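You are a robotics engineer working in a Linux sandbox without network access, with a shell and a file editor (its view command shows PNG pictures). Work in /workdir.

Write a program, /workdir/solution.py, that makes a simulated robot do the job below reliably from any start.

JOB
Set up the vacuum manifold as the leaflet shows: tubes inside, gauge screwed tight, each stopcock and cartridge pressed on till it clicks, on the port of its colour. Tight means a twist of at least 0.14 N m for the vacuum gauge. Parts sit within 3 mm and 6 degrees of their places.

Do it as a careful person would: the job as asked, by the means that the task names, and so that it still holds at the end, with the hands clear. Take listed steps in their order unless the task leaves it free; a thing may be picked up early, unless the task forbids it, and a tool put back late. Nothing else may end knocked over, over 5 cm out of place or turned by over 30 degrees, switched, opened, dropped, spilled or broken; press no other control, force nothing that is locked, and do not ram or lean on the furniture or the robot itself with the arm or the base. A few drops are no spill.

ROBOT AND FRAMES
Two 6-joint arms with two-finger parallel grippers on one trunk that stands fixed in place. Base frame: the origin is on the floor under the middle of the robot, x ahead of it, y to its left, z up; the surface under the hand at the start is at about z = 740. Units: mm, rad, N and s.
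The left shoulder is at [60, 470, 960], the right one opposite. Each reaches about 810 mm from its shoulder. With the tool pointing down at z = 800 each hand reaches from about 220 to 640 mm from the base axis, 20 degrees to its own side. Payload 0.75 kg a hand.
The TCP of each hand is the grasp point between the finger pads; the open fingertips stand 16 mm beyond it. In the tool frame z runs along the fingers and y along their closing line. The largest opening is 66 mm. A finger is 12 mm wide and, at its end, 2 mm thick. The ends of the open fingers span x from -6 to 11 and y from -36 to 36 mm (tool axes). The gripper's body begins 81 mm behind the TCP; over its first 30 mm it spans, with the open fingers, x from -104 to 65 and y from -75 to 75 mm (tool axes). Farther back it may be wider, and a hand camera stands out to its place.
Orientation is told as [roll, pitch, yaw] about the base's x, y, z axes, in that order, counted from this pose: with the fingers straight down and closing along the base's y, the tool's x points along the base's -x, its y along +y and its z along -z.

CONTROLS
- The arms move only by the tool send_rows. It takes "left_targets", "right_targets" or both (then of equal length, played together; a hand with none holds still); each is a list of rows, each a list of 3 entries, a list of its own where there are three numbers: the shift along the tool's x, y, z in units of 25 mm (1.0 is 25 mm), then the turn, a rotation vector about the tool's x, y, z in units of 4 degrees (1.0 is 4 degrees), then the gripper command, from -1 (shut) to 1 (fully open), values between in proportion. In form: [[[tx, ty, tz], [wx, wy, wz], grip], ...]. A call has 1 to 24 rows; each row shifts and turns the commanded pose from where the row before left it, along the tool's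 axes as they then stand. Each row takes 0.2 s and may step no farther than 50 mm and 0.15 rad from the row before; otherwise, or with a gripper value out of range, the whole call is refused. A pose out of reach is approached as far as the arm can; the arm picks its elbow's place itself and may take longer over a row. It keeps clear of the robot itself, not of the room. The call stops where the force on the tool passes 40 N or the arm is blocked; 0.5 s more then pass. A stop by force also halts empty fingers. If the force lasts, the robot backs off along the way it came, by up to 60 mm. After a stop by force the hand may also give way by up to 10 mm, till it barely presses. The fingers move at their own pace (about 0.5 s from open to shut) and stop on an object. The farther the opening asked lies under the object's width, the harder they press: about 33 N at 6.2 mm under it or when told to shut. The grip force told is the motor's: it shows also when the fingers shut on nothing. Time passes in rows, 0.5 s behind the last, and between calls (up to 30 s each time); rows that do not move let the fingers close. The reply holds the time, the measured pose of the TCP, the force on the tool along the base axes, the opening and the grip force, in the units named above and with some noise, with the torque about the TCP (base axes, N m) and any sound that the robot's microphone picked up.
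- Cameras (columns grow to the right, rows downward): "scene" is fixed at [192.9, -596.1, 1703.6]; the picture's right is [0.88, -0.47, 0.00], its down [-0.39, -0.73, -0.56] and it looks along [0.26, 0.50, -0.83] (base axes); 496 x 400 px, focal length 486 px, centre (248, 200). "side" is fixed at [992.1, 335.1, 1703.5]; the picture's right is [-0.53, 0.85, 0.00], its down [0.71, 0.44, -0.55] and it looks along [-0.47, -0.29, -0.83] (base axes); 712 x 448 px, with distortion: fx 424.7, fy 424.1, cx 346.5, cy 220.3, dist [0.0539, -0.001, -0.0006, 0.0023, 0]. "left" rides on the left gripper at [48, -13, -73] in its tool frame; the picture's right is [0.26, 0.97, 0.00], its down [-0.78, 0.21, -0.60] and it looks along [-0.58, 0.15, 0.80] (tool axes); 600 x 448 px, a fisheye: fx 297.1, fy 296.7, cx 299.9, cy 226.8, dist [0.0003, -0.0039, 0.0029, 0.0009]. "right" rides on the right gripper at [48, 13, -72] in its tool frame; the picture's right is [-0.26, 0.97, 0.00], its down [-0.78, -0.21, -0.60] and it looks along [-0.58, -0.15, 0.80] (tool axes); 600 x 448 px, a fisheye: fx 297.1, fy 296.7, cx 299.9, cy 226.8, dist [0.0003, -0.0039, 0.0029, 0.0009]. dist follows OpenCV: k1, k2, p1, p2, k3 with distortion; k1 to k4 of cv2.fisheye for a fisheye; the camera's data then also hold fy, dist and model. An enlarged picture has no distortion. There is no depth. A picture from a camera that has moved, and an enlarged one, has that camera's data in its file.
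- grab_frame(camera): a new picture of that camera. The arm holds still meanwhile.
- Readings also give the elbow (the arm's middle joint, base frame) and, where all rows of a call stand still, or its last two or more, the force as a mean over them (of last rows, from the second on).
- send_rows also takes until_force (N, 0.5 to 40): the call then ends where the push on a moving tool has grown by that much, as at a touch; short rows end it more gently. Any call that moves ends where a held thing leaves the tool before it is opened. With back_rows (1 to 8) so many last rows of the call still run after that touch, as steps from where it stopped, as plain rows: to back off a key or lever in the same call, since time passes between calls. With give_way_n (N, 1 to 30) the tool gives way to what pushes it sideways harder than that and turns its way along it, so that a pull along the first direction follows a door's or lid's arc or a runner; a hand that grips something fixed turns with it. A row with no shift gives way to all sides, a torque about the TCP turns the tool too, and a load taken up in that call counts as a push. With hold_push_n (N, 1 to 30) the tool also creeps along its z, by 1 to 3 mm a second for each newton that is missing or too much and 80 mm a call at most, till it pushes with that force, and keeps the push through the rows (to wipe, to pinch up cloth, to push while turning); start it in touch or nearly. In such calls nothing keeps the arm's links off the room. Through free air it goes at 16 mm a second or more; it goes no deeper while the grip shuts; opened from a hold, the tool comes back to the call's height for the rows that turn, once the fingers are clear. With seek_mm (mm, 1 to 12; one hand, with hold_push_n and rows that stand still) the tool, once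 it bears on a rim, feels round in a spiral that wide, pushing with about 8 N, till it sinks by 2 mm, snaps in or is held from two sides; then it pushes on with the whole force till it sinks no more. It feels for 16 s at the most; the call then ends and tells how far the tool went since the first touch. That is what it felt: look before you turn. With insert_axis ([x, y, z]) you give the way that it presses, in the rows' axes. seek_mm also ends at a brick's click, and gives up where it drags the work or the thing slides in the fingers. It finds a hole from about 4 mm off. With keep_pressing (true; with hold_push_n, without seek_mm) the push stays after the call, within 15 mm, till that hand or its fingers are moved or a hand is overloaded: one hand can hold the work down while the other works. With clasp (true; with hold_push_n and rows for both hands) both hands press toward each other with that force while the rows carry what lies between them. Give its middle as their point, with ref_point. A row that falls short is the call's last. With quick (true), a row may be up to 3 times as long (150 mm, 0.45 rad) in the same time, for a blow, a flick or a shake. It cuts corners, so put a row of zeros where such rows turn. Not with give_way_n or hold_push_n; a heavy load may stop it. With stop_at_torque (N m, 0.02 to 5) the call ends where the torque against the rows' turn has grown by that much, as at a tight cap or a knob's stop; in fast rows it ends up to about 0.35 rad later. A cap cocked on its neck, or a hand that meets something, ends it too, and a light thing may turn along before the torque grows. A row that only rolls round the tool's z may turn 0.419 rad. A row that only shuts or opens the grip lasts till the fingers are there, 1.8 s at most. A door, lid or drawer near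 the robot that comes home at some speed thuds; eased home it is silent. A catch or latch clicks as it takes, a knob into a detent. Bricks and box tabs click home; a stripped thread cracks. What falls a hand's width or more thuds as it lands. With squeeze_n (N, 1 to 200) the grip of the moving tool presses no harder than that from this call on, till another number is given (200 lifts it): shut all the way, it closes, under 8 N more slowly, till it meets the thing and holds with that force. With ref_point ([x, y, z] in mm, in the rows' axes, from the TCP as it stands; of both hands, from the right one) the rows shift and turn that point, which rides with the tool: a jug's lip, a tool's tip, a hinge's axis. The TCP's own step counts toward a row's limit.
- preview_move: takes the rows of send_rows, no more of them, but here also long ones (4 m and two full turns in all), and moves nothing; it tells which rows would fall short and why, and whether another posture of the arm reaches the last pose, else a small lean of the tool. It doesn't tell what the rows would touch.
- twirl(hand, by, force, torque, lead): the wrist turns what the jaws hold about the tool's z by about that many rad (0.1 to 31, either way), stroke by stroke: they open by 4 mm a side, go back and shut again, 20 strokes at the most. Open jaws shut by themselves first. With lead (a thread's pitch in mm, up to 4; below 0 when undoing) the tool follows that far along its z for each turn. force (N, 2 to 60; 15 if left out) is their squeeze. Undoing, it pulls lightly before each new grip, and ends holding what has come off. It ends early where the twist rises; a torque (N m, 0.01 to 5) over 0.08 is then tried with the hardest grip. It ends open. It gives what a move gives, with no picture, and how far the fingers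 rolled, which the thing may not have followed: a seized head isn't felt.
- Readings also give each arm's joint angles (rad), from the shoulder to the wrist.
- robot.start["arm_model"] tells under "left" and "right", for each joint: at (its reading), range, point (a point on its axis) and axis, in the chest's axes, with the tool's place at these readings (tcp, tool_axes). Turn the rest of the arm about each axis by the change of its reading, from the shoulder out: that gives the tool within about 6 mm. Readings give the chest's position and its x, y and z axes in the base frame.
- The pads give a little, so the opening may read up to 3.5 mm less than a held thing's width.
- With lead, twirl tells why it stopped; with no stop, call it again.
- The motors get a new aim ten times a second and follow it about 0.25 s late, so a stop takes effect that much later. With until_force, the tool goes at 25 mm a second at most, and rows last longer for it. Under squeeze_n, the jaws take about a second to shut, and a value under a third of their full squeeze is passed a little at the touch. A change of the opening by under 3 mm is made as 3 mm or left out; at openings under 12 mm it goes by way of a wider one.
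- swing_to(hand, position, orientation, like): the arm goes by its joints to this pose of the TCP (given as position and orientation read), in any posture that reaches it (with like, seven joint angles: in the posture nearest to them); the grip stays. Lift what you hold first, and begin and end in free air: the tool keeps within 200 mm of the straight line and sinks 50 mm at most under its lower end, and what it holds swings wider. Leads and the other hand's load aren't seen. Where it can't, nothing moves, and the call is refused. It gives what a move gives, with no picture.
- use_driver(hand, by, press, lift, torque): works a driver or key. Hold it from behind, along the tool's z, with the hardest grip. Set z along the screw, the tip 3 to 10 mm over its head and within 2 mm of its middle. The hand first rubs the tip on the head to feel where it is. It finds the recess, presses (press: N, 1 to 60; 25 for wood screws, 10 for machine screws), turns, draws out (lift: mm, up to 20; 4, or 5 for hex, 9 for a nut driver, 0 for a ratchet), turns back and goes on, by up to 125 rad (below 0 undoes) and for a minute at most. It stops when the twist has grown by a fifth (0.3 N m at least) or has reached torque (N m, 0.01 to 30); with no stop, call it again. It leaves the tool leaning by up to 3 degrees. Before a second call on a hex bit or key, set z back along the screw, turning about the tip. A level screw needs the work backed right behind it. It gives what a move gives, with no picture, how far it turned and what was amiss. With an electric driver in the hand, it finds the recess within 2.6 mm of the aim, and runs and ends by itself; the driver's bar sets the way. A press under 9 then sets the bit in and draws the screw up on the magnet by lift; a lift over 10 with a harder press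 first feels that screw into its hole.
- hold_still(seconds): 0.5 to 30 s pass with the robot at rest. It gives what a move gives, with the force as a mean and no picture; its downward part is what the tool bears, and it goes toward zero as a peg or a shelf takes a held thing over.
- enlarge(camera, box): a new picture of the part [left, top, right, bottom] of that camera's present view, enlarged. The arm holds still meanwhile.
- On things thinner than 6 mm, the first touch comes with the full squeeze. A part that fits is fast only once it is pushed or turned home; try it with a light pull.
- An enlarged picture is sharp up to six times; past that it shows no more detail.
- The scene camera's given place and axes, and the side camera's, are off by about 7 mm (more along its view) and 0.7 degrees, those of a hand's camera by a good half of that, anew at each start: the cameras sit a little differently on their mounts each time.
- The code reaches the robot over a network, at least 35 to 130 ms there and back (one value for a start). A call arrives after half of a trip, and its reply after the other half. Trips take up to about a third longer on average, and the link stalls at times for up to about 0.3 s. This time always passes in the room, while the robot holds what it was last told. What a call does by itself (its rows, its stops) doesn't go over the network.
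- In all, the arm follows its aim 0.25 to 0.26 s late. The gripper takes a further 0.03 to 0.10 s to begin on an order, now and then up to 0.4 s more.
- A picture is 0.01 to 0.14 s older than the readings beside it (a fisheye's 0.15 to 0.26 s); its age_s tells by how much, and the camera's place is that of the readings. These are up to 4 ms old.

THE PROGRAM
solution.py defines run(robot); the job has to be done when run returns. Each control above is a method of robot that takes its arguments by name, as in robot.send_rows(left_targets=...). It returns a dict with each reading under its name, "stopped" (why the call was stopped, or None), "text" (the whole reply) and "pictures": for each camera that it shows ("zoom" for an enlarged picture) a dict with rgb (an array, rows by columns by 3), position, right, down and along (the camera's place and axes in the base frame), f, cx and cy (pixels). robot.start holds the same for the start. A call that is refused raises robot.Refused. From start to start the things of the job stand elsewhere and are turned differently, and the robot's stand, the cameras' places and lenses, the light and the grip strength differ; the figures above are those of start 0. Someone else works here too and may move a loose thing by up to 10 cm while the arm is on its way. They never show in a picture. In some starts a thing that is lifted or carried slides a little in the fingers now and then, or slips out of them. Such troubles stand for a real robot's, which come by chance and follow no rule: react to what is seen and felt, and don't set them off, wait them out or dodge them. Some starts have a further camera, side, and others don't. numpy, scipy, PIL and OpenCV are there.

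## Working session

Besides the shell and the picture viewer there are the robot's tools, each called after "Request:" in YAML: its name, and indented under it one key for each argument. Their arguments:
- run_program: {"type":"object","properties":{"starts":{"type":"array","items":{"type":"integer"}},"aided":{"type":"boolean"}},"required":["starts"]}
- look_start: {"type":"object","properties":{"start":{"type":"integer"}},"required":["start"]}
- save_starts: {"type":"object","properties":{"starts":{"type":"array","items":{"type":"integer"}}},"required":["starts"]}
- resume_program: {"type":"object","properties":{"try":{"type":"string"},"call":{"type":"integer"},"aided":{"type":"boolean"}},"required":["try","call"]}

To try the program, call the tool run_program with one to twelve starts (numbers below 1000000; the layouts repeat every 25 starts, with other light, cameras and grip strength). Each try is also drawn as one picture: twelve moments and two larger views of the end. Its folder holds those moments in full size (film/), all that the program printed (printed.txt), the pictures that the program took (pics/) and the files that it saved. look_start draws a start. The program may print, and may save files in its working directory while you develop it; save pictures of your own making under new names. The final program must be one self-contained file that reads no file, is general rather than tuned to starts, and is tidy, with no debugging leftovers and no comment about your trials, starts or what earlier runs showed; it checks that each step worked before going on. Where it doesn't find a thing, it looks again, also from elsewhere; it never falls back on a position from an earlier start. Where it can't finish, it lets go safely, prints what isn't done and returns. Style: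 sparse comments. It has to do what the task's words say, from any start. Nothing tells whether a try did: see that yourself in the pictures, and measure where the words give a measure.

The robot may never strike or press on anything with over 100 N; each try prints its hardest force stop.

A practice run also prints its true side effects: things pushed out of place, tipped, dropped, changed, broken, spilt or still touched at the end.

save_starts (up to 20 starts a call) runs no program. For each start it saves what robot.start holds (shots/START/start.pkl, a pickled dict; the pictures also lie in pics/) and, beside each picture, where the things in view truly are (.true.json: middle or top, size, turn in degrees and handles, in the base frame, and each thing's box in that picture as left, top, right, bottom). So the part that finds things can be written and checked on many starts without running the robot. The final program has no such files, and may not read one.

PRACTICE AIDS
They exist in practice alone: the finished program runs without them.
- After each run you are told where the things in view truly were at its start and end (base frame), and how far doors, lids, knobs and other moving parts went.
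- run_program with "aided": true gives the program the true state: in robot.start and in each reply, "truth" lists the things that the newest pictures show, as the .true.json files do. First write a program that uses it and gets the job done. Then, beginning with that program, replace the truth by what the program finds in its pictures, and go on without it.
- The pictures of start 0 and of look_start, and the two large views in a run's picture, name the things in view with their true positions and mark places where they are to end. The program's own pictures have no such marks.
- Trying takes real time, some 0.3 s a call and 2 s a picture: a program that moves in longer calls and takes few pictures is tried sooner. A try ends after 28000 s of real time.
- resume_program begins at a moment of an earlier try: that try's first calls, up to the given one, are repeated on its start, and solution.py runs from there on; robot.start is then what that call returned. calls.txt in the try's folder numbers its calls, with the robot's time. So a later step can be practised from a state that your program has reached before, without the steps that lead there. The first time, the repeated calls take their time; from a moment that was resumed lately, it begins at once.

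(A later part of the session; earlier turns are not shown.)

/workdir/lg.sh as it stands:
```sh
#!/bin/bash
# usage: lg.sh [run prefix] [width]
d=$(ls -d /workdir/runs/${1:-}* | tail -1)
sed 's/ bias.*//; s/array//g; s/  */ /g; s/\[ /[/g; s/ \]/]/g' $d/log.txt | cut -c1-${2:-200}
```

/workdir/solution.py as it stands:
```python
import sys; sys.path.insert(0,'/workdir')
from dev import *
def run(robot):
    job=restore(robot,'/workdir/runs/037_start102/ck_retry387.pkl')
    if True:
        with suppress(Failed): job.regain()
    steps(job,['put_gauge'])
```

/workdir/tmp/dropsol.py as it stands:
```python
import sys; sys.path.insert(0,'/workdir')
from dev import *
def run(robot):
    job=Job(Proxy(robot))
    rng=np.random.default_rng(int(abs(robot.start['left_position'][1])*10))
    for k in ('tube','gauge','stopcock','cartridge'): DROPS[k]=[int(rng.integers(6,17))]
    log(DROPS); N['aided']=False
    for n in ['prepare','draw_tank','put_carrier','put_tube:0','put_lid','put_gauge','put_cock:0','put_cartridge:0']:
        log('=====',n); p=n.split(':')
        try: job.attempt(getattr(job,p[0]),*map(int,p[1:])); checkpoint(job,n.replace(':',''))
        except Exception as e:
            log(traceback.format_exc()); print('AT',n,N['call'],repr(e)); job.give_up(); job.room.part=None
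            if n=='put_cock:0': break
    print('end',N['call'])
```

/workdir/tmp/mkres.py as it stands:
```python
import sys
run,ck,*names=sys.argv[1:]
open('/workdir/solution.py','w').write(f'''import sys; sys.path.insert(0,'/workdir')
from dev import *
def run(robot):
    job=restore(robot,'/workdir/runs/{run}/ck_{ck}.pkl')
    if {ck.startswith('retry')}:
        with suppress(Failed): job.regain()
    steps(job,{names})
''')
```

```bash
cd /workdir && ./lg.sh 038 150 | grep -v "slide\|checkpoint\|roll\|judge\|thing\|calib" | sed -n 1,60p; python3 tmp/mkres.py 037_start100 retry198 put_gauge
```

```text
[387] RETRY None
[388] jaws [('right', 0.0, 0.0, 19.7, ([417.1, -380.7, 953.9]))]
[389] jaws [('right', 20.0, 20.0, 0.0, ([416.2, -380.9, 954.3]))]
[392] ===== put_gauge
[393] travel right [353.7 -238. 921.8] miss [0.3 0.7 0.2] 0.3 deg gap 65.8 str 409 q5 1.12
[394] measure right stopcock rack (([392.6, -246.1, 740.]), -79.8, 'lean 0.1') sc 0.91 sh 0.96 n 479 d [0.3 -0.6 -0.2] [0.1 -0. -0.1] 1.1s
[395] stands_in ('gauge', 0) False 0.15/17/0.5 [-0. -0.3 -0. -0.1 0.4 -0.]
[396] travel right [376.1 -372.4 971.6] miss [0.3 1.3 0.2] 0.5 deg gap 65.8 str 393 q5 1.25
[397] fit_fallen gauge 3038 [422.1 -395.2 760.7] lean 49 yaw -72 0.73/74/1.0/49 0.69/60/1.0/49 0.56/43/1.0/53 13.2s
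[398] fit_fallen gauge 609 [420.3 -392.2 773.1] lean 51 yaw -84 0.84/225/1.0/51 0.84/224/1.0/51 0.84/224/1.0/51 6.5s
[398] righting tool lean 46 -> 5 [417.4 -380.6 769.3] lean 0 yaw 0 True 0.2s
[399] travel right [423. -408.4 827.5] miss [-1.7 -0.3 -2.5] 0.9 deg gap 65.8 str 396 q5 1.18
[400] fit_fallen gauge 63 [418.1 -394. 769.3] lean 51 yaw -84 0.88/186/1.0/51 0.87/186/1.0/51 0.87/186/1.0/51 2.3s
[400] measure right gauge (([415.1, -377.1, 755.5]), -84.0, 'lean 51.1') sc 0.88 sh 1.00 n 186 d [4. -2.3 -1.2] [0. -0.3 -0.] 2.3s
[403] fit_fallen gauge 63 [418.3 -394.1 769.8] lean 51 yaw -84 0.87/175/1.0/51 0.87/175/1.0/51 0.87/175/1.0/51 2.5s
[403] measure right gauge (([415.3, -377.1, 756.]), -84.0, 'lean 51.2') sc 0.87 sh 1.00 n 175 d [-0.4 0.2 0.3] [-0.1 0.1 0.] 2.5s
[405] jaws [('right', 0.0, 38.3, 32.5, ([421.9, -409.7, 784.4]))]
[407] inspect gauge True sc 0.83 sh 0.89 n 163 pinch [0.1 -0. 11.8] tip d [0.5 0.2 -0.] rot [-0.4 0.5 0.] lean 51.9 gap 38.3 0.4s
[409] travel right [416.3 -380.7 825.] miss [-1.6 1.1 0.8] 0.3 deg gap 38.3 str 356 q5 0.67
[410] inspect gauge True sc 0.83 sh 0.89 n 162 pinch [0. -0. 11.9] tip d [0.1 0. 0.] rot [-0.1 0.2 0.] lean 0.3 gap 38.3 0.4s
[411] measure right stopcock rack (([393.2, -246.5, 740.6]), -79.8, 'lean 0.3') sc 0.93 sh 0.87 n 427 d [0.8 0.1 0.5] [0.2 0.1 -0.1] 1.0s
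[413] inspect gauge True sc 0.84 sh 0.89 n 164 pinch [0. -0. 11.9] tip d [0. -0. 0.] rot [0. 0. -0.] lean 0.3 gap 38.3 0.4s
[414] measure right stopcock rack (([393.1, -246. , 740.7]), -79.7, 'lean 0.2') sc 0.94 sh 0.66 n 348 d [0.2 0.1 0.6] [0. 0.2 0.] 0.2s
[416] lower to 5.0 push 0 got [0.3 0.9 5.9] [0.3 -0.1 -0.] F [5.5 1.8 0.7] gap 38.3
[417] lower to 0 push 2.5 got [-0.6 0.6 -0.] [0.3 -0. -0.] F [0.3 -0.5 2.4] gap 38.3
[418] jaws [('right', 0.0, 38.3, 32.9, ([415.9, -380.7, 791.3]))]
[419] jaws [('right', 56, 56.3, 0.0, ([416.1, -380.6, 791.3]))]
[421] travel right [417.4 -380.7 822.6] miss [-0.2 0.3 0.4] 0.2 deg gap 66.1 str 375 q5 0.79
[422] measure right stopcock rack (([393.3, -245.4, 739.7]), -79.8, 'lean 0.3') sc 0.88 sh 0.91 n 457 d [-0.5 0.4 -0.5] [0.3 0. -0.1] 1.3s
[425] measure right stopcock rack (([393.3, -245.4, 739.9]), -80.0, 'lean 0.5') sc 0.86 sh 0.62 n 361 d [-0.5 0.5 -0.4] [0.3 -0.4 -0.3] 1.1s
[426] jaws [('right', 0.0, 38.3, 33.2, ([416.1, -380. , 790.7]))]
[428] inspect gauge True sc 0.77 sh 0.89 n 148 pinch [-1. -0. 11.2] tip d [0.1 -0.1 0.3] rot [0.2 0.6 0.] lean 0.8 gap 38.3 0.4s
[428] took ('gauge', 0) 31.9s
[431] travel right [350.8 -83.5 951.2] miss [0.7 -0.1 0.8] 0.4 deg gap 38.3 str 519 q5 1.39
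[432] inspect gauge True sc 0.74 sh 0.89 n 143 pinch [-1. -0. 11.2] tip d [0.1 -0. 0.] rot [0. 0.1 0.] lean 0.4 gap 38.3 0.4s
[433] measure right lid (([339.5, 17.3, 831.2]), -75.5, 'lean 0.5') sc 0.86 sh 0.88 n 357 d [-2.2 -0.5 0.4] [-0.5 0.4 -0.] 0.9s
[435] inspect gauge True sc 0.83 sh 0.89 n 160 pinch [-1. -0. 11.2] tip d [-0. -0. 0.] rot [0. -0. -0.] lean 0.7 gap 38.3 0.4s
[436] measure right lid (([339.4, 17.3, 831.1]), -75.4, 'lean 0.6') sc 0.88 sh 0.84 n 383 d [-0.4 -0.5 -0.] [-0.7 0.3 0.1] 0.9s
[438] lower to -5.6 push 1.5 got [0.5 1. -4.6] [0.2 -0.1 0.3] F [6.6 9.3 8.2] gap 38.3
[442] inspect gauge True sc 0.76 sh 0.89 n 147 pinch [-1.1 -0.1 10.9] tip d [-0. 0.4 -0.3] rot [-0.8 0.1 0.] lean 0.2 gap 38.3 0.4s
[443] jaws [('right', 52, 52.2, 0.1, ([349.4, -82.6, 915.4]))]
[446] jaws [('right', 0.0, 38.6, 19.7, ([350.5, -83.2, 913.8]))]
[451] jaws [('right', 52, 52.5, 0.0, ([349.5, -82.3, 913.6]))]
[454] jaws [('right', 0.0, 38.6, 19.9, ([350.6, -83.2, 912.6]))]
[460] jaws [('right', 52, 51.6, 0.1, ([349.5, -82.5, 913.4]))]
[463] jaws [('right', 0.0, 38.9, 18.5, ([350.8, -83.6, 911.3]))]
[469] jaws [('right', 0.0, 38.6, 32.3, ([349.3, -83.3, 910.7]))]
[470] jaws [('right', 56, 55.7, 0.0, ([349.2, -83.3, 911.3]))]
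```

Request:
resume_program:
  try: "037_start100"
  call: 198
  aided: true

```text
start 100: the program ran to its end; ended at 886 s after 117 calls; force stops 0; side effects: none; picture: runs/039_start100/film.png
truly, at the start (base frame, mm): manifold tank middle [463.0, 67.0, 793.0], turned -68.0 degrees; tube carrier middle [404.0, 356.0, 786.0], turned -118.0 degrees; manifold lid middle [621.0, 362.0, 763.0], turned -88.0 degrees; collection tube middle [682.0, -258.0, 787.0], turned -104.0 degrees; collection tube middle [672.0, -297.0, 787.0], turned -104.0 degrees; collection tube middle [663.0, -336.0, 787.0], turned -104.0 degrees; collection tube middle [653.0, -375.0, 787.0], turned -104.0 degrees; collection tube middle [643.0, -414.0, 787.0], turned -104.0 degrees; red stopcock middle [357.0, -212.0, 764.0], turned -98.0 degrees; red cartridge middle [558.0, -243.0, 782.0], turned -89.0 degrees; yellow stopcock middle [346.0, -292.0, 764.0], turned -98.0 degrees; yellow cartridge middle [556.0, -123.0, 782.0], turned -89.0 degrees; green stopcock middle [368.0, -133.0, 764.0], turned -98.0 degrees; green cartridge middle [558.0, -283.0, 782.0], turned -89.0 degrees; blue stopcock middle [362.0, -173.0, 764.0], turned -98.0 degrees; blue cartridge middle [557.0, -203.0, 782.0], turned -89.0 degrees
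truly, at the end (base frame, mm): manifold tank middle [348.0, 60.0, 793.0], turned -65.0 degrees; tube carrier middle [346.0, 60.0, 794.0], turned -65.0 degrees; manifold lid middle [348.0, 59.0, 855.0], turned -65.0 degrees; collection tube middle [682.0, -258.0, 787.0], turned -104.0 degrees; collection tube middle [672.0, -297.0, 787.0], turned -104.0 degrees; collection tube middle [662.0, -336.0, 787.0], turned -104.0 degrees; collection tube middle [653.0, -375.0, 787.0], turned -104.0 degrees; collection tube middle [643.0, -414.0, 787.0], turned -103.0 degrees; red stopcock middle [356.0, -213.0, 764.0], turned -98.0 degrees; red cartridge middle [558.0, -243.0, 782.0], turned -89.0 degrees; yellow stopcock middle [344.0, -292.0, 764.0], turned -98.0 degrees; yellow cartridge middle [556.0, -123.0, 782.0], turned -89.0 degrees; green stopcock middle [367.0, -134.0, 764.0], turned -98.0 degrees; green cartridge middle [558.0, -283.0, 782.0], turned -89.0 degrees; blue stopcock middle [362.0, -173.0, 764.0], turned -98.0 degrees; blue cartridge middle [557.0, -203.0, 782.0], turned -89.0 degrees
JUDGE ('BAD', 16, ['vacuum gauge unseen', 'red stopcock', 'red cartridge', 'yellow stopcock', 'yellow cartridge']) worst 560.3 mm 33 deg yaws [-33.0, -33.0, -33.0, -33.0] calls 315
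```

```bash
cd /workdir && ./lg.sh 039 150 | grep -v "slide\|checkpoint\|roll\|judge\|thing\|calib\|travel\|jaws" | sed -n 1,70p
```

```text
[198] RETRY None
[203] ===== put_gauge
[205] measure right stopcock rack (([359.4, -209.5, 740.9]), -98.0, 'lean 0.0') sc 0.94 sh 0.86 n 455 d [-0.2 -0.1 0.2] [0. 0. -0.1] 0.2s
[206] stands_in ('gauge', 0) False 0.01/3/1.0 [-0. -0.1 -0. 0.2 0. 0.]
[208] fit_fallen gauge 3038 [417.7 -363.8 754.8] lean 38 yaw 168 0.82/45/1.0/38 0.79/45/1.0/38 0.66/47/1.0/6 13.0s
[209] fit_fallen gauge 609 [420.1 -361.7 760.3] lean 180 yaw 180 0.82/217/1.0/180 0.82/216/1.0/180 0.75/162/1.0/1 6.9s
[209] righting tool lean 40 -> 50 [420. -370.1 759.8] lean 90 yaw -90 False 0.7s
[211] fit_fallen gauge 63 [419.3 -363.5 759.8] lean 180 yaw 180 0.87/219/1.0/180 0.87/219/1.0/180 0.87/219/1.0/180 2.1s
[211] measure right gauge (([419.5, -363.5, 781.9]), 180.0, 'lean 179.5') sc 0.87 sh 1.00 n 219 d [0.7 -1.8 0.5] [-0.1 0.2 0.] 2.2s
[214] fit_fallen gauge 63 [419.3 -363.5 759.9] lean 180 yaw 180 0.87/212/1.0/180 0.87/212/1.0/180 0.87/212/1.0/180 2.1s
[214] measure right gauge (([419.5, -363.6, 782.]), 180.0, 'lean 179.5') sc 0.87 sh 1.00 n 212 d [-0. -0.1 -0.2] [-0.1 -0. 0.] 2.2s
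[217] inspect gauge True sc 0.84 sh 0.98 n 213 pinch [1.9 -0.1 11.9] tip d [0.5 0.1 0.2] rot [0.2 -0. 0.2] lean 179.6 gap 38.5 0.4s
[220] inspect gauge True sc 0.86 sh 0.98 n 218 pinch [1.9 -0. 11.9] tip d [0.1 -0. 0.1] rot [-0.1 -0.1 -0.] lean 90.1 gap 38.5 0.4s
[222] lower to -1 push 1.5 got [-0.1 -1.7 -0.1] [-0. -0.1 -0.2] F [1.5 1.8 3.2] gap 38.5
[228] measure right stopcock rack (([359.1, -209.8, 740.7]), -98.0, 'lean 0.1') sc 0.93 sh 0.86 n 457 d [0.3 -0.3 -0.] [-0. -0.1 -0.1] 0.2s
[229] stands_in ('gauge', 0) False 0.01/2/1.0 [0.2 -0.3 0. 0.2 0.2 0.]
[231] fit_fallen gauge 3038 [420.2 -369.7 758.8] lean 92 yaw 87 0.73/72/1.0/92 0.59/32/1.0/56 0.57/20/0.6/52 12.8s
[232] fit_fallen gauge 609 [421.3 -368.3 759.6] lean 90 yaw 48 0.70/176/1.0/90 0.70/176/1.0/90 0.69/175/1.0/90 7.0s
[232] righting tool lean 45 -> 45 [340.4 -345.3 769.8] lean 0 yaw 172 True 0.1s
[235] fit_fallen gauge 63 [418.7 -371.4 759.8] lean 90 yaw -72 0.91/193/1.0/90 0.91/193/1.0/90 0.91/193/1.0/90 2.5s
[235] measure right gauge (([418.7, -349.3, 759.7]), -72.2, 'lean 89.7') sc 0.91 sh 1.00 n 193 d [-0. -2.6 3.1] [-0.2 -0.4 -0.] 2.5s
[238] fit_fallen gauge 63 [419. -371.6 760.4] lean 90 yaw -75 0.96/180/1.0/90 0.96/179/1.0/90 0.96/179/1.0/90 2.7s
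[238] measure right gauge (([419.1, -349.5, 760.3]), -74.6, 'lean 89.6') sc 0.96 sh 1.00 n 180 d [-0.6 0.4 0.2] [0.2 -0.1 0.] 2.8s
[242] inspect gauge True sc 0.86 sh 0.97 n 173 pinch [0.1 -0.1 11.8] tip d [0.2 -0.2 0.1] rot [0.1 -0.2 0.1] lean 89.9 gap 38.5 0.4s
[245] inspect gauge True sc 0.86 sh 0.97 n 171 pinch [0.1 -0.1 11.7] tip d [0. 0. -0.1] rot [-0. -0. -0.] lean 0.3 gap 38.5 0.4s
[246] measure right stopcock rack FAIL sc 1.00 sh 0.09 n 39 d [0.1 1.8 -0.7] [-0.1 -0.1 0.1] 0.1s
[248] measure right stopcock rack (([359.1, -210.1, 740.3]), -97.9, 'lean 0.2') sc 0.92 sh 0.45 n 249 d [0.6 -0.1 -0.5] [-0.1 -0.2 0.] 0.6s
[251] inspect gauge True sc 0.87 sh 0.97 n 172 pinch [0.1 -0.1 11.7] tip d [0. -0. 0.1] rot [0. 0. 0.] lean 0.2 gap 38.5 0.4s
[252] measure right stopcock rack FAIL sc 1.00 sh 0.09 n 35 d [0.1 1.9 -0.5] [-0.1 -0. 0.] 0.1s
[254] inspect gauge True sc 0.80 sh 0.97 n 158 pinch [0.1 -0.1 11.7] tip d [0. 0. 0.] rot [-0. 0. -0.] lean 0.2 gap 38.5 0.4s
[255] measure right stopcock rack FAIL sc 0.96 sh 0.11 n 54 d [-0.2 2.1 -0.2] [-0.2 0.1 -0.1] 0.1s
[257] lower to 5.0 push 0 got [-0.9 -0.6 6.5] [-0.2 0.3 -0.1] F [5. 1.6 -2.3] gap 38.5
[258] lower to 0 push 2.5 got [-0.7 0.4 -1.2] [-0.1 0.2 0.2] F [-1.3 -0.5 -0.3] gap 38.5
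[263] measure right stopcock rack (([358.5, -209.8, 742.6]), -97.7, 'lean 1.1') sc 0.92 sh 0.38 n 155 d [0.1 -0.9 1.9] [1. 0.6 0.2] 1.0s
[266] measure right stopcock rack (([359.3, -210. , 741.3]), -97.9, 'lean 0.5') sc 0.95 sh 0.33 n 186 d [0. 0.1 0.5] [0.4 0.4 -0.1] 0.2s
[269] inspect gauge True sc 0.84 sh 0.93 n 164 pinch [-0.1 -0.1 12.9] tip d [0.4 -0.2 -0.3] rot [0.1 0.7 -0.] lean 0.6 gap 38.5 0.4s
[269] took ('gauge', 0) 57.1s
[273] inspect gauge True sc 0.81 sh 0.94 n 162 pinch [-0.1 -0.1 12.8] tip d [-0. -0. -0.1] rot [0.1 0. -0.] lean 0.6 gap 38.5 0.4s
[274] measure right lid (([350.5, 59.2, 831.4]), -64.7, 'lean 0.2') sc 0.89 sh 0.71 n 379 d [2.2 -0.5 -0.5] [-0.4 0. 0.] 0.9s
[276] inspect gauge True sc 0.81 sh 0.94 n 160 pinch [-0.1 -0.1 12.8] tip d [-0. -0. 0.] rot [0. -0. -0.] lean 0.7 gap 38.5 0.4s
[277] measure right lid (([350.2, 59.5, 831.8]), -64.6, 'lean 0.2') sc 0.89 sh 0.56 n 272 d [-0.2 -0.3 0.3] [-0.2 0.2 0.1] 0.8s
[278] lower to -5.6 push 1.5 got [-0.3 1. -4.9] [-0. -0.2 0.1] F [-3.4 -3.5 -1.2] gap 38.5
[282] inspect gauge True sc 0.82 sh 0.93 n 163 pinch [-0.1 -0.1 12.8] tip d [-0.1 0.1 -0.1] rot [-0.2 -0.1 0.] lean 0.1 gap 38.5 0.4s
```

```bash
cd /workdir && cp tmp/dropsol.py solution.py
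```

```text
(no output)
```

Request:
run_program:
  starts: [84,86,87,100,101,102]
  aided: true

```text
start 84: the program ran to its end; ended at 1299 s after 502 calls; force stops 0; side effects: none; picture: runs/040_start84/film.png
truly, at the start (base frame, mm): manifold tank middle [497.0, 49.0, 793.0], turned -71.0 degrees; tube carrier middle [441.0, 332.0, 786.0], turned -88.0 degrees; manifold lid middle [621.0, 379.0, 763.0], turned -88.0 degrees; collection tube middle [682.0, -249.0, 787.0], turned -78.0 degrees; collection tube middle [690.0, -288.0, 787.0], turned -78.0 degrees; collection tube middle [699.0, -327.0, 787.0], turned -78.0 degrees; collection tube middle [707.0, -366.0, 787.0], turned -78.0 degrees; collection tube middle [716.0, -405.0, 787.0], turned -78.0 degrees; red stopcock middle [371.0, -274.0, 764.0], turned -69.0 degrees; red cartridge middle [593.0, -343.0, 782.0], turned -98.0 degrees; yellow stopcock middle [400.0, -348.0, 764.0], turned -69.0 degrees; yellow cartridge middle [609.0, -224.0, 782.0], turned -98.0 degrees; green stopcock middle [342.0, -199.0, 764.0], turned -69.0 degrees; green cartridge middle [588.0, -383.0, 782.0], turned -98.0 degrees; blue stopcock middle [357.0, -236.0, 764.0], turned -69.0 degrees; blue cartridge middle [598.0, -303.0, 782.0], turned -98.0 degrees
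truly, at the end (base frame, mm): manifold tank middle [338.0, 28.0, 793.0], turned -69.0 degrees; tube carrier middle [334.0, 29.0, 794.0], turned -69.0 degrees; manifold lid middle [337.0, 29.0, 855.0], turned -69.0 degrees; collection tube middle [682.0, -249.0, 787.0], turned -78.0 degrees; collection tube middle [690.0, -288.0, 787.0], turned -78.0 degrees; collection tube middle [699.0, -327.0, 787.0], turned -78.0 degrees; collection tube middle [707.0, -366.0, 787.0], turned -78.0 degrees; collection tube middle [284.0, 117.0, 794.0], turned 6.0 degrees; red stopcock middle [370.0, -280.0, 767.0], turned -73.0 degrees; red cartridge middle [602.0, -345.0, 782.0], turned -93.0 degrees; yellow stopcock middle [395.0, -349.0, 764.0], turned -70.0 degrees; yellow cartridge middle [612.0, -223.0, 783.0], turned -93.0 degrees; green stopcock middle [341.0, -199.0, 764.0], turned -70.0 degrees; green cartridge middle [603.0, -381.0, 782.0], turned -111.0 degrees; blue stopcock middle [354.0, -237.0, 764.0], turned -70.0 degrees; blue cartridge middle [605.0, -302.0, 783.0], turned -90.0 degrees
Trying again: test drop
Trying again: test drop
Trying again: test drop
Trying again: the fallen stopcock is out of reach
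Trying again: the fallen stopcock is out of reach
Trying again: the fallen stopcock is out of reach
AT put_cock:0 498 Failed('the fallen stopcock is out of reach')
end 502

start 86: the program ran to its end; ended at 1220 s after 473 calls; force stops 0; side effects: none; picture: runs/040_start86/film.png
truly, at the start (base frame, mm): manifold tank middle [458.0, 19.0, 793.0], turned -92.0 degrees; tube carrier middle [450.0, 383.0, 786.0], turned -117.0 degrees; manifold lid middle [635.0, 360.0, 763.0], turned -90.0 degrees; collection tube middle [626.0, -219.0, 787.0], turned -87.0 degrees; collection tube middle [627.0, -259.0, 787.0], turned -87.0 degrees; collection tube middle [629.0, -299.0, 787.0], turned -87.0 degrees; collection tube middle [631.0, -339.0, 787.0], turned -87.0 degrees; collection tube middle [633.0, -379.0, 787.0], turned -87.0 degrees; red stopcock middle [419.0, -236.0, 764.0], turned -89.0 degrees; red cartridge middle [559.0, -293.0, 782.0], turned -87.0 degrees; yellow stopcock middle [420.0, -316.0, 764.0], turned -89.0 degrees; yellow cartridge middle [554.0, -173.0, 782.0], turned -87.0 degrees; green stopcock middle [418.0, -156.0, 764.0], turned -89.0 degrees; green cartridge middle [561.0, -333.0, 782.0], turned -87.0 degrees; blue stopcock middle [419.0, -196.0, 764.0], turned -89.0 degrees; blue cartridge middle [557.0, -253.0, 782.0], turned -87.0 degrees
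truly, at the end (base frame, mm): manifold tank middle [306.0, 8.0, 793.0], turned -90.0 degrees; tube carrier middle [303.0, 8.0, 794.0], turned -90.0 degrees; manifold lid middle [305.0, 7.0, 855.0], turned -90.0 degrees; collection tube middle [625.0, -219.0, 787.0], turned -88.0 degrees; collection tube middle [626.0, -259.0, 787.0], turned -88.0 degrees; collection tube middle [628.0, -299.0, 787.0], turned -88.0 degrees; collection tube middle [629.0, -339.0, 787.0], turned -88.0 degrees; collection tube middle [287.0, 108.0, 794.0], turned -17.0 degrees; red stopcock middle [289.0, 106.0, 887.0], turned -90.0 degrees; red cartridge middle [290.0, 107.0, 933.0], turned -109.0 degrees; yellow stopcock middle [418.0, -316.0, 764.0], turned -89.0 degrees; yellow cartridge middle [553.0, -173.0, 782.0], turned -88.0 degrees; green stopcock middle [416.0, -156.0, 764.0], turned -89.0 degrees; green cartridge middle [560.0, -333.0, 782.0], turned -88.0 degrees; blue stopcock middle [416.0, -196.0, 764.0], turned -90.0 degrees; blue cartridge middle [556.0, -253.0, 782.0], turned -88.0 degrees
Trying again: test drop
Trying again: test drop
Trying again: test drop
Trying again: test drop
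end 473

start 87: the program ran to its end; ended at 1253 s after 454 calls; force stops 0; side effects: none; picture: runs/040_start87/film.png
truly, at the start (base frame, mm): manifold tank middle [479.0, 62.0, 793.0], turned -100.0 degrees; tube carrier middle [445.0, 390.0, 786.0], turned -69.0 degrees; manifold lid middle [630.0, 371.0, 763.0], turned -91.0 degrees; collection tube middle [661.0, -169.0, 787.0], turned -88.0 degrees; collection tube middle [662.0, -209.0, 787.0], turned -88.0 degrees; collection tube middle [664.0, -249.0, 787.0], turned -88.0 degrees; collection tube middle [666.0, -289.0, 787.0], turned -88.0 degrees; collection tube middle [667.0, -329.0, 787.0], turned -88.0 degrees; red stopcock middle [393.0, -216.0, 764.0], turned -86.0 degrees; red cartridge middle [556.0, -273.0, 782.0], turned -98.0 degrees; yellow stopcock middle [399.0, -296.0, 764.0], turned -86.0 degrees; yellow cartridge middle [572.0, -154.0, 782.0], turned -98.0 degrees; green stopcock middle [388.0, -136.0, 764.0], turned -86.0 degrees; green cartridge middle [551.0, -312.0, 782.0], turned -98.0 degrees; blue stopcock middle [390.0, -176.0, 764.0], turned -86.0 degrees; blue cartridge middle [562.0, -233.0, 782.0], turned -98.0 degrees
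truly, at the end (base frame, mm): manifold tank middle [326.0, 45.0, 793.0], turned -74.0 degrees; tube carrier middle [324.0, 44.0, 794.0], turned -75.0 degrees; manifold lid middle [326.0, 45.0, 855.0], turned -75.0 degrees; collection tube middle [661.0, -169.0, 787.0], turned -88.0 degrees; collection tube middle [662.0, -209.0, 787.0], turned -88.0 degrees; collection tube middle [664.0, -249.0, 787.0], turned -88.0 degrees; collection tube middle [665.0, -289.0, 787.0], turned -88.0 degrees; collection tube middle [284.0, 136.0, 794.0], turned 4.0 degrees; red stopcock middle [454.0, -219.0, 746.0], turned -129.0 degrees; red cartridge middle [556.0, -273.0, 782.0], turned -98.0 degrees; yellow stopcock middle [396.0, -296.0, 764.0], turned -87.0 degrees; yellow cartridge middle [572.0, -154.0, 782.0], turned -98.0 degrees; green stopcock middle [387.0, -136.0, 764.0], turned -87.0 degrees; green cartridge middle [551.0, -312.0, 782.0], turned -98.0 degrees; blue stopcock middle [389.0, -176.0, 764.0], turned -87.0 degrees; blue cartridge middle [562.0, -233.0, 782.0], turned -98.0 degrees
Trying again: test drop
Trying again: the fallen tube is out of reach
Trying again: test drop
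Trying again: the gauge has slipped out of the fingers
Trying again: test drop
Trying again: the fallen stopcock is out of reach
Trying again: the fallen stopcock is out of reach
Trying again: the fallen stopcock is out of reach
AT put_cock:0 450 Failed('the fallen stopcock is out of reach')
end 454

start 100: the program ran to its end; ended at 1001 s after 450 calls; force stops 0; side effects: none; picture: runs/040_start100/film.png
truly, at the start (base frame, mm): manifold tank middle [463.0, 67.0, 793.0], turned -68.0 degrees; tube carrier middle [404.0, 356.0, 786.0], turned -118.0 degrees; manifold lid middle [621.0, 362.0, 763.0], turned -88.0 degrees; collection tube middle [682.0, -258.0, 787.0], turned -104.0 degrees; collection tube middle [672.0, -297.0, 787.0], turned -104.0 degrees; collection tube middle [663.0, -336.0, 787.0], turned -104.0 degrees; collection tube middle [653.0, -375.0, 787.0], turned -104.0 degrees; collection tube middle [643.0, -414.0, 787.0], turned -104.0 degrees; red stopcock middle [357.0, -212.0, 764.0], turned -98.0 degrees; red cartridge middle [558.0, -243.0, 782.0], turned -89.0 degrees; yellow stopcock middle [346.0, -292.0, 764.0], turned -98.0 degrees; yellow cartridge middle [556.0, -123.0, 782.0], turned -89.0 degrees; green stopcock middle [368.0, -133.0, 764.0], turned -98.0 degrees; green cartridge middle [558.0, -283.0, 782.0], turned -89.0 degrees; blue stopcock middle [362.0, -173.0, 764.0], turned -98.0 degrees; blue cartridge middle [557.0, -203.0, 782.0], turned -89.0 degrees
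truly, at the end (base frame, mm): manifold tank middle [349.0, 60.0, 793.0], turned -65.0 degrees; tube carrier middle [346.0, 59.0, 794.0], turned -65.0 degrees; manifold lid middle [348.0, 59.0, 855.0], turned -65.0 degrees; collection tube middle [682.0, -258.0, 787.0], turned -104.0 degrees; collection tube middle [672.0, -297.0, 787.0], turned -104.0 degrees; collection tube middle [662.0, -336.0, 787.0], turned -104.0 degrees; collection tube middle [653.0, -375.0, 787.0], turned -104.0 degrees; collection tube middle [290.0, 143.0, 794.0], turned -42.0 degrees; red stopcock middle [293.0, 142.0, 887.0], turned -65.0 degrees; red cartridge middle [293.0, 143.0, 933.0], turned -101.0 degrees; yellow stopcock middle [343.0, -292.0, 764.0], turned -98.0 degrees; yellow cartridge middle [555.0, -123.0, 782.0], turned -90.0 degrees; green stopcock middle [366.0, -134.0, 764.0], turned -98.0 degrees; green cartridge middle [557.0, -283.0, 782.0], turned -90.0 degrees; blue stopcock middle [360.0, -174.0, 764.0], turned -98.0 degrees; blue cartridge middle [556.0, -203.0, 782.0], turned -90.0 degrees
Trying again: test drop
Trying again: test drop
Trying again: test drop
Trying again: test drop
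end 450

start 101: the program ran to its end; ended at 1118 s after 389 calls; force stops 0; side effects: none; picture: runs/040_start101/film.png
truly, at the start (base frame, mm): manifold tank middle [452.0, 61.0, 793.0], turned -76.0 degrees; tube carrier middle [382.0, 381.0, 786.0], turned -72.0 degrees; manifold lid middle [626.0, 384.0, 763.0], turned -88.0 degrees; collection tube middle [651.0, -254.0, 787.0], turned -80.0 degrees; collection tube middle [658.0, -294.0, 787.0], turned -80.0 degrees; collection tube middle [664.0, -333.0, 787.0], turned -80.0 degrees; collection tube middle [671.0, -372.0, 787.0], turned -80.0 degrees; collection tube middle [678.0, -412.0, 787.0], turned -80.0 degrees; red stopcock middle [339.0, -247.0, 764.0], turned -73.0 degrees; red cartridge middle [578.0, -275.0, 782.0], turned -86.0 degrees; yellow stopcock middle [363.0, -323.0, 764.0], turned -73.0 degrees; yellow cartridge middle [569.0, -155.0, 782.0], turned -86.0 degrees; green stopcock middle [315.0, -171.0, 764.0], turned -73.0 degrees; green cartridge middle [581.0, -315.0, 782.0], turned -86.0 degrees; blue stopcock middle [327.0, -209.0, 764.0], turned -73.0 degrees; blue cartridge middle [575.0, -235.0, 782.0], turned -86.0 degrees
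truly, at the end (base frame, mm): manifold tank middle [335.0, 24.0, 793.0], turned -75.0 degrees; tube carrier middle [333.0, 23.0, 794.0], turned -75.0 degrees; manifold lid middle [335.0, 23.0, 855.0], turned -75.0 degrees; collection tube middle [651.0, -254.0, 787.0], turned -80.0 degrees; collection tube middle [658.0, -294.0, 787.0], turned -80.0 degrees; collection tube middle [664.0, -333.0, 787.0], turned -80.0 degrees; collection tube middle [671.0, -372.0, 787.0], turned -80.0 degrees; collection tube middle [292.0, 117.0, 794.0], turned 5.0 degrees; red stopcock middle [267.0, -266.0, 747.0], turned -101.0 degrees; red cartridge middle [578.0, -275.0, 782.0], turned -86.0 degrees; yellow stopcock middle [363.0, -323.0, 764.0], turned -73.0 degrees; yellow cartridge middle [569.0, -155.0, 782.0], turned -86.0 degrees; green stopcock middle [315.0, -170.0, 764.0], turned -73.0 degrees; green cartridge middle [581.0, -315.0, 782.0], turned -86.0 degrees; blue stopcock middle [327.0, -208.0, 764.0], turned -73.0 degrees; blue cartridge middle [575.0, -235.0, 782.0], turned -86.0 degrees
Trying again: test drop
Trying again: the fallen tube is out of reach
Trying again: test drop
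Trying again: test drop
Trying again: the fallen stopcock is out of reach
Trying again: the fallen stopcock is out of reach
Trying again: the fallen stopcock is out of reach
AT put_cock:0 385 Failed('the fallen stopcock is out of reach')
end 389

start 102: the program ran to its end; ended at 1293 s after 482 calls; force stops 0; side effects: none; picture: runs/040_start102/film.png
truly, at the start (base frame, mm): manifold tank middle [473.0, 26.0, 793.0], turned -81.0 degrees; tube carrier middle [389.0, 352.0, 786.0], turned -68.0 degrees; manifold lid middle [635.0, 360.0, 763.0], turned -90.0 degrees; collection tube middle [690.0, -227.0, 787.0], turned -101.0 degrees; collection tube middle [682.0, -266.0, 787.0], turned -101.0 degrees; collection tube middle [674.0, -306.0, 787.0], turned -101.0 degrees; collection tube middle [666.0, -345.0, 787.0], turned -101.0 degrees; collection tube middle [658.0, -384.0, 787.0], turned -101.0 degrees; red stopcock middle [396.0, -243.0, 764.0], turned -79.0 degrees; red cartridge middle [575.0, -374.0, 782.0], turned -85.0 degrees; yellow stopcock middle [411.0, -321.0, 764.0], turned -79.0 degrees; yellow cartridge middle [566.0, -255.0, 782.0], turned -85.0 degrees; green stopcock middle [381.0, -164.0, 764.0], turned -79.0 degrees; green cartridge middle [579.0, -414.0, 782.0], turned -85.0 degrees; blue stopcock middle [388.0, -204.0, 764.0], turned -79.0 degrees; blue cartridge middle [572.0, -334.0, 782.0], turned -85.0 degrees
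truly, at the end (base frame, mm): manifold tank middle [324.0, 26.0, 793.0], turned -78.0 degrees; tube carrier middle [324.0, 27.0, 794.0], turned -78.0 degrees; manifold lid middle [324.0, 26.0, 855.0], turned -77.0 degrees; collection tube middle [690.0, -227.0, 787.0], turned -101.0 degrees; collection tube middle [682.0, -266.0, 787.0], turned -101.0 degrees; collection tube middle [674.0, -306.0, 787.0], turned -101.0 degrees; collection tube middle [666.0, -345.0, 787.0], turned -101.0 degrees; collection tube middle [661.0, -383.0, 788.0], turned -86.0 degrees; red stopcock middle [287.0, 118.0, 887.0], turned -79.0 degrees; red cartridge middle [287.0, 120.0, 933.0], turned -104.0 degrees; yellow stopcock middle [410.0, -322.0, 764.0], turned -79.0 degrees; yellow cartridge middle [566.0, -255.0, 782.0], turned -86.0 degrees; green stopcock middle [380.0, -165.0, 764.0], turned -79.0 degrees; green cartridge middle [578.0, -414.0, 782.0], turned -86.0 degrees; blue stopcock middle [387.0, -204.0, 764.0], turned -79.0 degrees; blue cartridge middle [572.0, -334.0, 782.0], turned -86.0 degrees
Trying again: test drop
Trying again: the fallen tube is out of reach
Trying again: the fallen tube is out of reach
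Trying again: the fallen tube is out of reach
AT put_tube:0 170 Failed('the fallen tube is out of reach')
Trying again: test drop
Trying again: the gauge has come out of its port
Trying again: test drop
Trying again: test drop
end 482
```

```bash
cd /workdir && for s in 84 86 87 100 101 102; do echo "--- $s"; ./lg.sh 040_start$s 135 | grep "stands_in\|RETRY\|DROP\|righting" | cut -c1-120| sed -n 1,22p; done
```

```text
--- 84
[100] DROP tube [715.6 -416.3 770.]
[100] RETRY Lost('test drop')
[108] stands_in ('tube', 4) True 0.80/90/0.6 [-0.3 -0.6 -0.2 -0.2 0.2 -0.]
[174] DROP gauge [419.6 -407.6 885.7]
[174] RETRY Lost('test drop')
[182] stands_in ('gauge', 0) False 0.00/0/0.0 [0. 0. 0. 0. 0. 0.]
[185] righting tool lean 40 -> 50 [500. -370.1 760.] lean 90 yaw 0 False 0.8s
[206] stands_in ('gauge', 0) False 0.00/0/0.0 [0. 0. 0. 0. 0. 0.]
[209] righting tool lean 45 -> 45 [419.6 -406.1 768.7] lean 0 yaw -179 True 0.2s
[385] DROP stopcock [367.5 -278.4 781.6]
[385] RETRY Lost('test drop')
[394] stands_in ('stopcock', 2) False 0.12/7/0.8 [-0.4 0.1 -0. 0.7 0.1 -0.]
[408] righting tool lean 31 -> 50 [369.5 -279.4 768.5] lean 0 yaw -69 True 0.1s
[430] stands_in ('stopcock', 2) False 0.20/11/0.8 [-0.1 0.1 -0.1 0.4 0.3 0.]
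[447] RETRY Failed('the fallen stopcock is out of reach')
[452] stands_in ('stopcock', 2) False 0.24/14/0.8 [0.1 0.4 0.2 -0.1 0.4 -0.]
[455] righting tool lean 45 -> 5 [369.4 -279.5 768.5] lean 0 yaw -69 True 0.1s
[479] stands_in ('stopcock', 2) False 0.21/12/0.8 [0.1 -0.1 0.2 0.1 0.1 -0.]
[482] RETRY Failed('the fallen stopcock is out of reach')
[487] stands_in ('stopcock', 2) False 0.20/11/0.8 [0.2 -0.1 -0.2 -0. 0. 0.]
[490] RETRY Failed('the fallen stopcock is out of reach')
[495] stands_in ('stopcock', 2) False 0.14/8/0.8 [-0.1 -0.1 -0.2 0.4 -0.2 0.]
--- 86
[111] DROP tube [635.4 -377.6 784.]
[111] RETRY Lost('test drop')
[119] stands_in ('tube', 4) True 0.85/73/0.5 [-0.2 -0.2 0.3 -0.4 0.5 -0.]
[183] DROP gauge [423.3 -369. 780.1]
[183] RETRY Lost('test drop')
[191] stands_in ('gauge', 0) False 0.03/5/0.9 [-0.1 -0.2 -0.2 0.1 -0.6 0.]
[194] righting tool lean 45 -> 45 [504.9 -428.6 760.] lean 90 yaw 30 False 1.0s
[214] stands_in ('gauge', 0) False 0.02/4/0.9 [0.1 -0.1 -0. -0. -0. 0.]
[217] righting tool lean 45 -> 45 [423.8 -370.4 769.6] lean 0 yaw 170 True 0.2s
[308] DROP stopcock [419.1 -231.5 837.]
[308] RETRY Lost('test drop')
[317] stands_in ('stopcock', 2) False 0.22/11/0.8 [-0.2 0.2 -0.1 0.3 0.5 0.]
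[320] righting tool lean 2 -> 30 [422.4 -233.7 769.4] lean 0 yaw -90 True 0.2s
[331] stands_in ('stopcock', 2) False 0.20/10/0.8 [0.1 -0.1 -0. -0.1 -0.2 -0.]
[344] righting tool lean 36 -> 45 [422.2 -233.8 769.4] lean 0 yaw -90 True 0.1s
[374] stands_in ('stopcock', 2) False 0.08/4/0.8 [-0.1 0.3 0.1 -0.7 -0.6 0.]
[377] righting tool lean 11 -> 20 [422. -233.8 769.4] lean 0 yaw -90 True 0.2s
[439] DROP cartridge [562. -293. 779.1]
[439] RETRY Lost('test drop')
[448] stands_in ('cartridge', 3) True 0.90/140/1.0 [-0.6 -0.4 -0. 0.1 0. -0.]
--- 87
[106] DROP tube [664.9 -332.5 771.1]
[106] RETRY Lost('test drop')
[115] stands_in ('tube', 4) False 0.20/11/0.3 [-0. 0.1 0. -0.2 0. 0.]
[145] RETRY Failed('the fallen tube is out of reach')
[150] stands_in ('tube', 4) True 0.77/51/0.4 [-0.5 -0. -0.1 0.5 0.2 -0.]
[219] DROP gauge [398.7 -353. 870.6]
[219] RETRY Lost('test drop')
[227] stands_in ('gauge', 0) False 0.02/3/0.8 [0. -0.2 -0. 0.3 -0. 0.]
[230] righting tool lean 10 -> 10 [401.8 -354.3 769.6] lean 0 yaw 53 True 0.7s
[283] RETRY Lost('the gauge has slipped out of the fingers')
[293] stands_in ('gauge', 0) False 0.02/4/0.8 [0. -0.2 -0.1 0.1 -0.2 -0.]
[296] righting tool lean 45 -> 45 [304.9 -268.6 759.8] lean 90 yaw 30 False 1.0s
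[318] stands_in ('gauge', 0) False 0.02/3/0.7 [-0.2 -0.2 -0.2 0.4 -0.5 -0.]
[321] righting tool lean 44 -> 45 [401.3 -354.7 769.5] lean 0 yaw 83 True 0.1s
[409] DROP stopcock [390.2 -218.4 766.]
[409] RETRY Lost('test drop')
[418] stands_in ('stopcock', 2) False 0.04/2/0.8 [0.1 -0.1 -0. 0.1 0.1 0.]
[421] RETRY Failed('the fallen stopcock is out of reach')
[426] stands_in ('stopcock', 2) False 0.00/0/0.8 [0. 0.1 0. -0.1 0. 0.]
[430] RETRY Failed('the fallen stopcock is out of reach')
[435] stands_in ('stopcock', 2) False 0.02/1/0.8 [-0. 0.2 0.1 -0.3 -0. 0.]
[440] RETRY Failed('the fallen stopcock is out of reach')
--- 100
[125] DROP tube [643.5 -412.6 785.4]
[125] RETRY Lost('test drop')
[133] stands_in ('tube', 4) True 0.93/70/0.4 [0.2 -0.4 -0.3 0.7 -0.5 0.]
[206] DROP gauge [339.4 -346.8 841.2]
[206] RETRY Lost('test drop')
[214] stands_in ('gauge', 0) False 0.01/2/1.0 [0.1 -0.2 -0.1 0. -0.1 0.]
[217] righting tool lean 40 -> 50 [460. -290.1 760.] lean 90 yaw 0 False 0.8s
[238] stands_in ('gauge', 0) False 0.02/4/1.0 [0.3 -0.2 0. -0. 0.2 0.]
[241] righting tool lean 45 -> 45 [341.2 -345. 769.4] lean 0 yaw 172 True 0.2s
[339] DROP stopcock [358.7 -211.1 881.7]
[339] RETRY Lost('test drop')
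[348] stands_in ('stopcock', 2) True 0.96/46/0.8 [0.1 0.2 -0.2 -0.1 -0.2 0.]
[387] DROP cartridge [558.6 -241.3 836.6]
[387] RETRY Lost('test drop')
[396] stands_in ('cartridge', 3) False 0.13/20/1.0 [0.3 -0.1 -0.4 -0. -0.1 0.]
[407] righting tool lean 3 -> 10 [559.6 -242.3 801.4] lean 0 yaw 1 True 0.4s
--- 101
[102] DROP tube [670. -418.7 778.5]
[102] RETRY Lost('test drop')
[110] stands_in ('tube', 4) False 0.39/47/0.7 [0. 0.2 -0.3 0.3 0. 0.]
[143] RETRY Failed('the fallen tube is out of reach')
[148] stands_in ('tube', 4) True 0.78/98/0.7 [-0.2 -0.4 -0.2 -0.6 0.5 -0.]
[213] DROP gauge [374. -377.4 768.]
[213] RETRY Lost('test drop')
[221] stands_in ('gauge', 0) False 0.00/0/0.0 [0. 0. 0. 0. 0. 0.]
[224] righting tool lean 46 -> 40 [371.4 -379.5 768.7] lean 0 yaw -13 True 0.4s
[233] stands_in ('gauge', 0) False 0.00/0/0.0 [0. 0. 0. 0. 0. 0.]
[236] righting tool lean 40 -> 50 [300. -429.9 759.9] lean 90 yaw 180 False 0.5s
[258] stands_in ('gauge', 0) False 0.00/0/0.0 [0. 0. 0. 0. 0. 0.]
[261] righting tool lean 41 -> 50 [371.4 -379.5 768.8] lean 0 yaw 87 True 0.1s
[349] DROP stopcock [334. -249.1 766.8]
[349] RETRY Lost('test drop')
[358] stands_in ('stopcock', 2) False 0.02/1/0.8 [-0. -0.2 -0.1 0.2 -0.1 -0.]
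[361] RETRY Failed('the fallen stopcock is out of reach')
[366] stands_in ('stopcock', 2) False 0.02/1/0.8 [-0. -0.1 -0. 0.2 -0. -0.]
[369] RETRY Failed('the fallen stopcock is out of reach')
[374] stands_in ('stopcock', 2) False 0.04/2/0.8 [-0.2 -0.1 -0.1 0.1 -0.3 -0.]
[377] RETRY Failed('the fallen stopcock is out of reach')
[382] stands_in ('stopcock', 2) False 0.04/2/0.8 [0. -0.2 -0.1 0.3 0. -0.]
--- 102
[98] DROP tube [651.6 -389.2 798.8]
[98] RETRY Lost('test drop')
[106] stands_in ('tube', 4) False 0.12/13/0.6 [-0. -0. -0. 0.2 0.1 -0.]
[140] RETRY Failed('the fallen tube is out of reach')
[145] stands_in ('tube', 4) False 0.16/17/0.6 [-0.2 -0.1 0. 0.1 -0.4 -0.]
[148] RETRY Failed('the fallen tube is out of reach')
[153] stands_in ('tube', 4) False 0.11/13/0.7 [-0.2 0.1 -0. -0.2 -0.1 0.]
[161] RETRY Failed('the fallen tube is out of reach')
[166] stands_in ('tube', 4) False 0.17/18/0.6 [-0.2 0.2 0.1 -0.5 -0.1 -0.]
 grip, goal, upright = self.righting(part, rack.pose @ shift(*position), opening)
 File "/workdir/core.py", line 1383, in righting
[170] RETRY Failed('the fallen tube is out of reach')
[219] DROP gauge [416.7 -380.9 796.3]
[219] RETRY Lost('test drop')
[227] stands_in ('gauge', 0) False 0.01/1/0.5 [-0. 0.1 0. -0.2 -0. 0.]
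[230] righting tool lean 21 -> 20 [417.1 -380.2 769.3] lean 0 yaw 0 True 0.8s
[278] RETRY Lost('the gauge has come out of its port')
[288] stands_in ('gauge', 0) False 0.01/1/0.5 [0. 0. 0. -0.1 0. 0.]
[291] righting tool lean 45 -> 45 [304.9 -268.6 759.9] lean 90 yaw 30 False 0.8s
[310] stands_in ('gauge', 0) False 0.01/1/0.5 [-0. 0.1 -0. -0.1 -0. -0.]
[313] righting tool lean 45 -> 45 [417.4 -380.3 769.1] lean 0 yaw -50 True 0.1s
[402] DROP stopcock [390.4 -245.1 782.]
```

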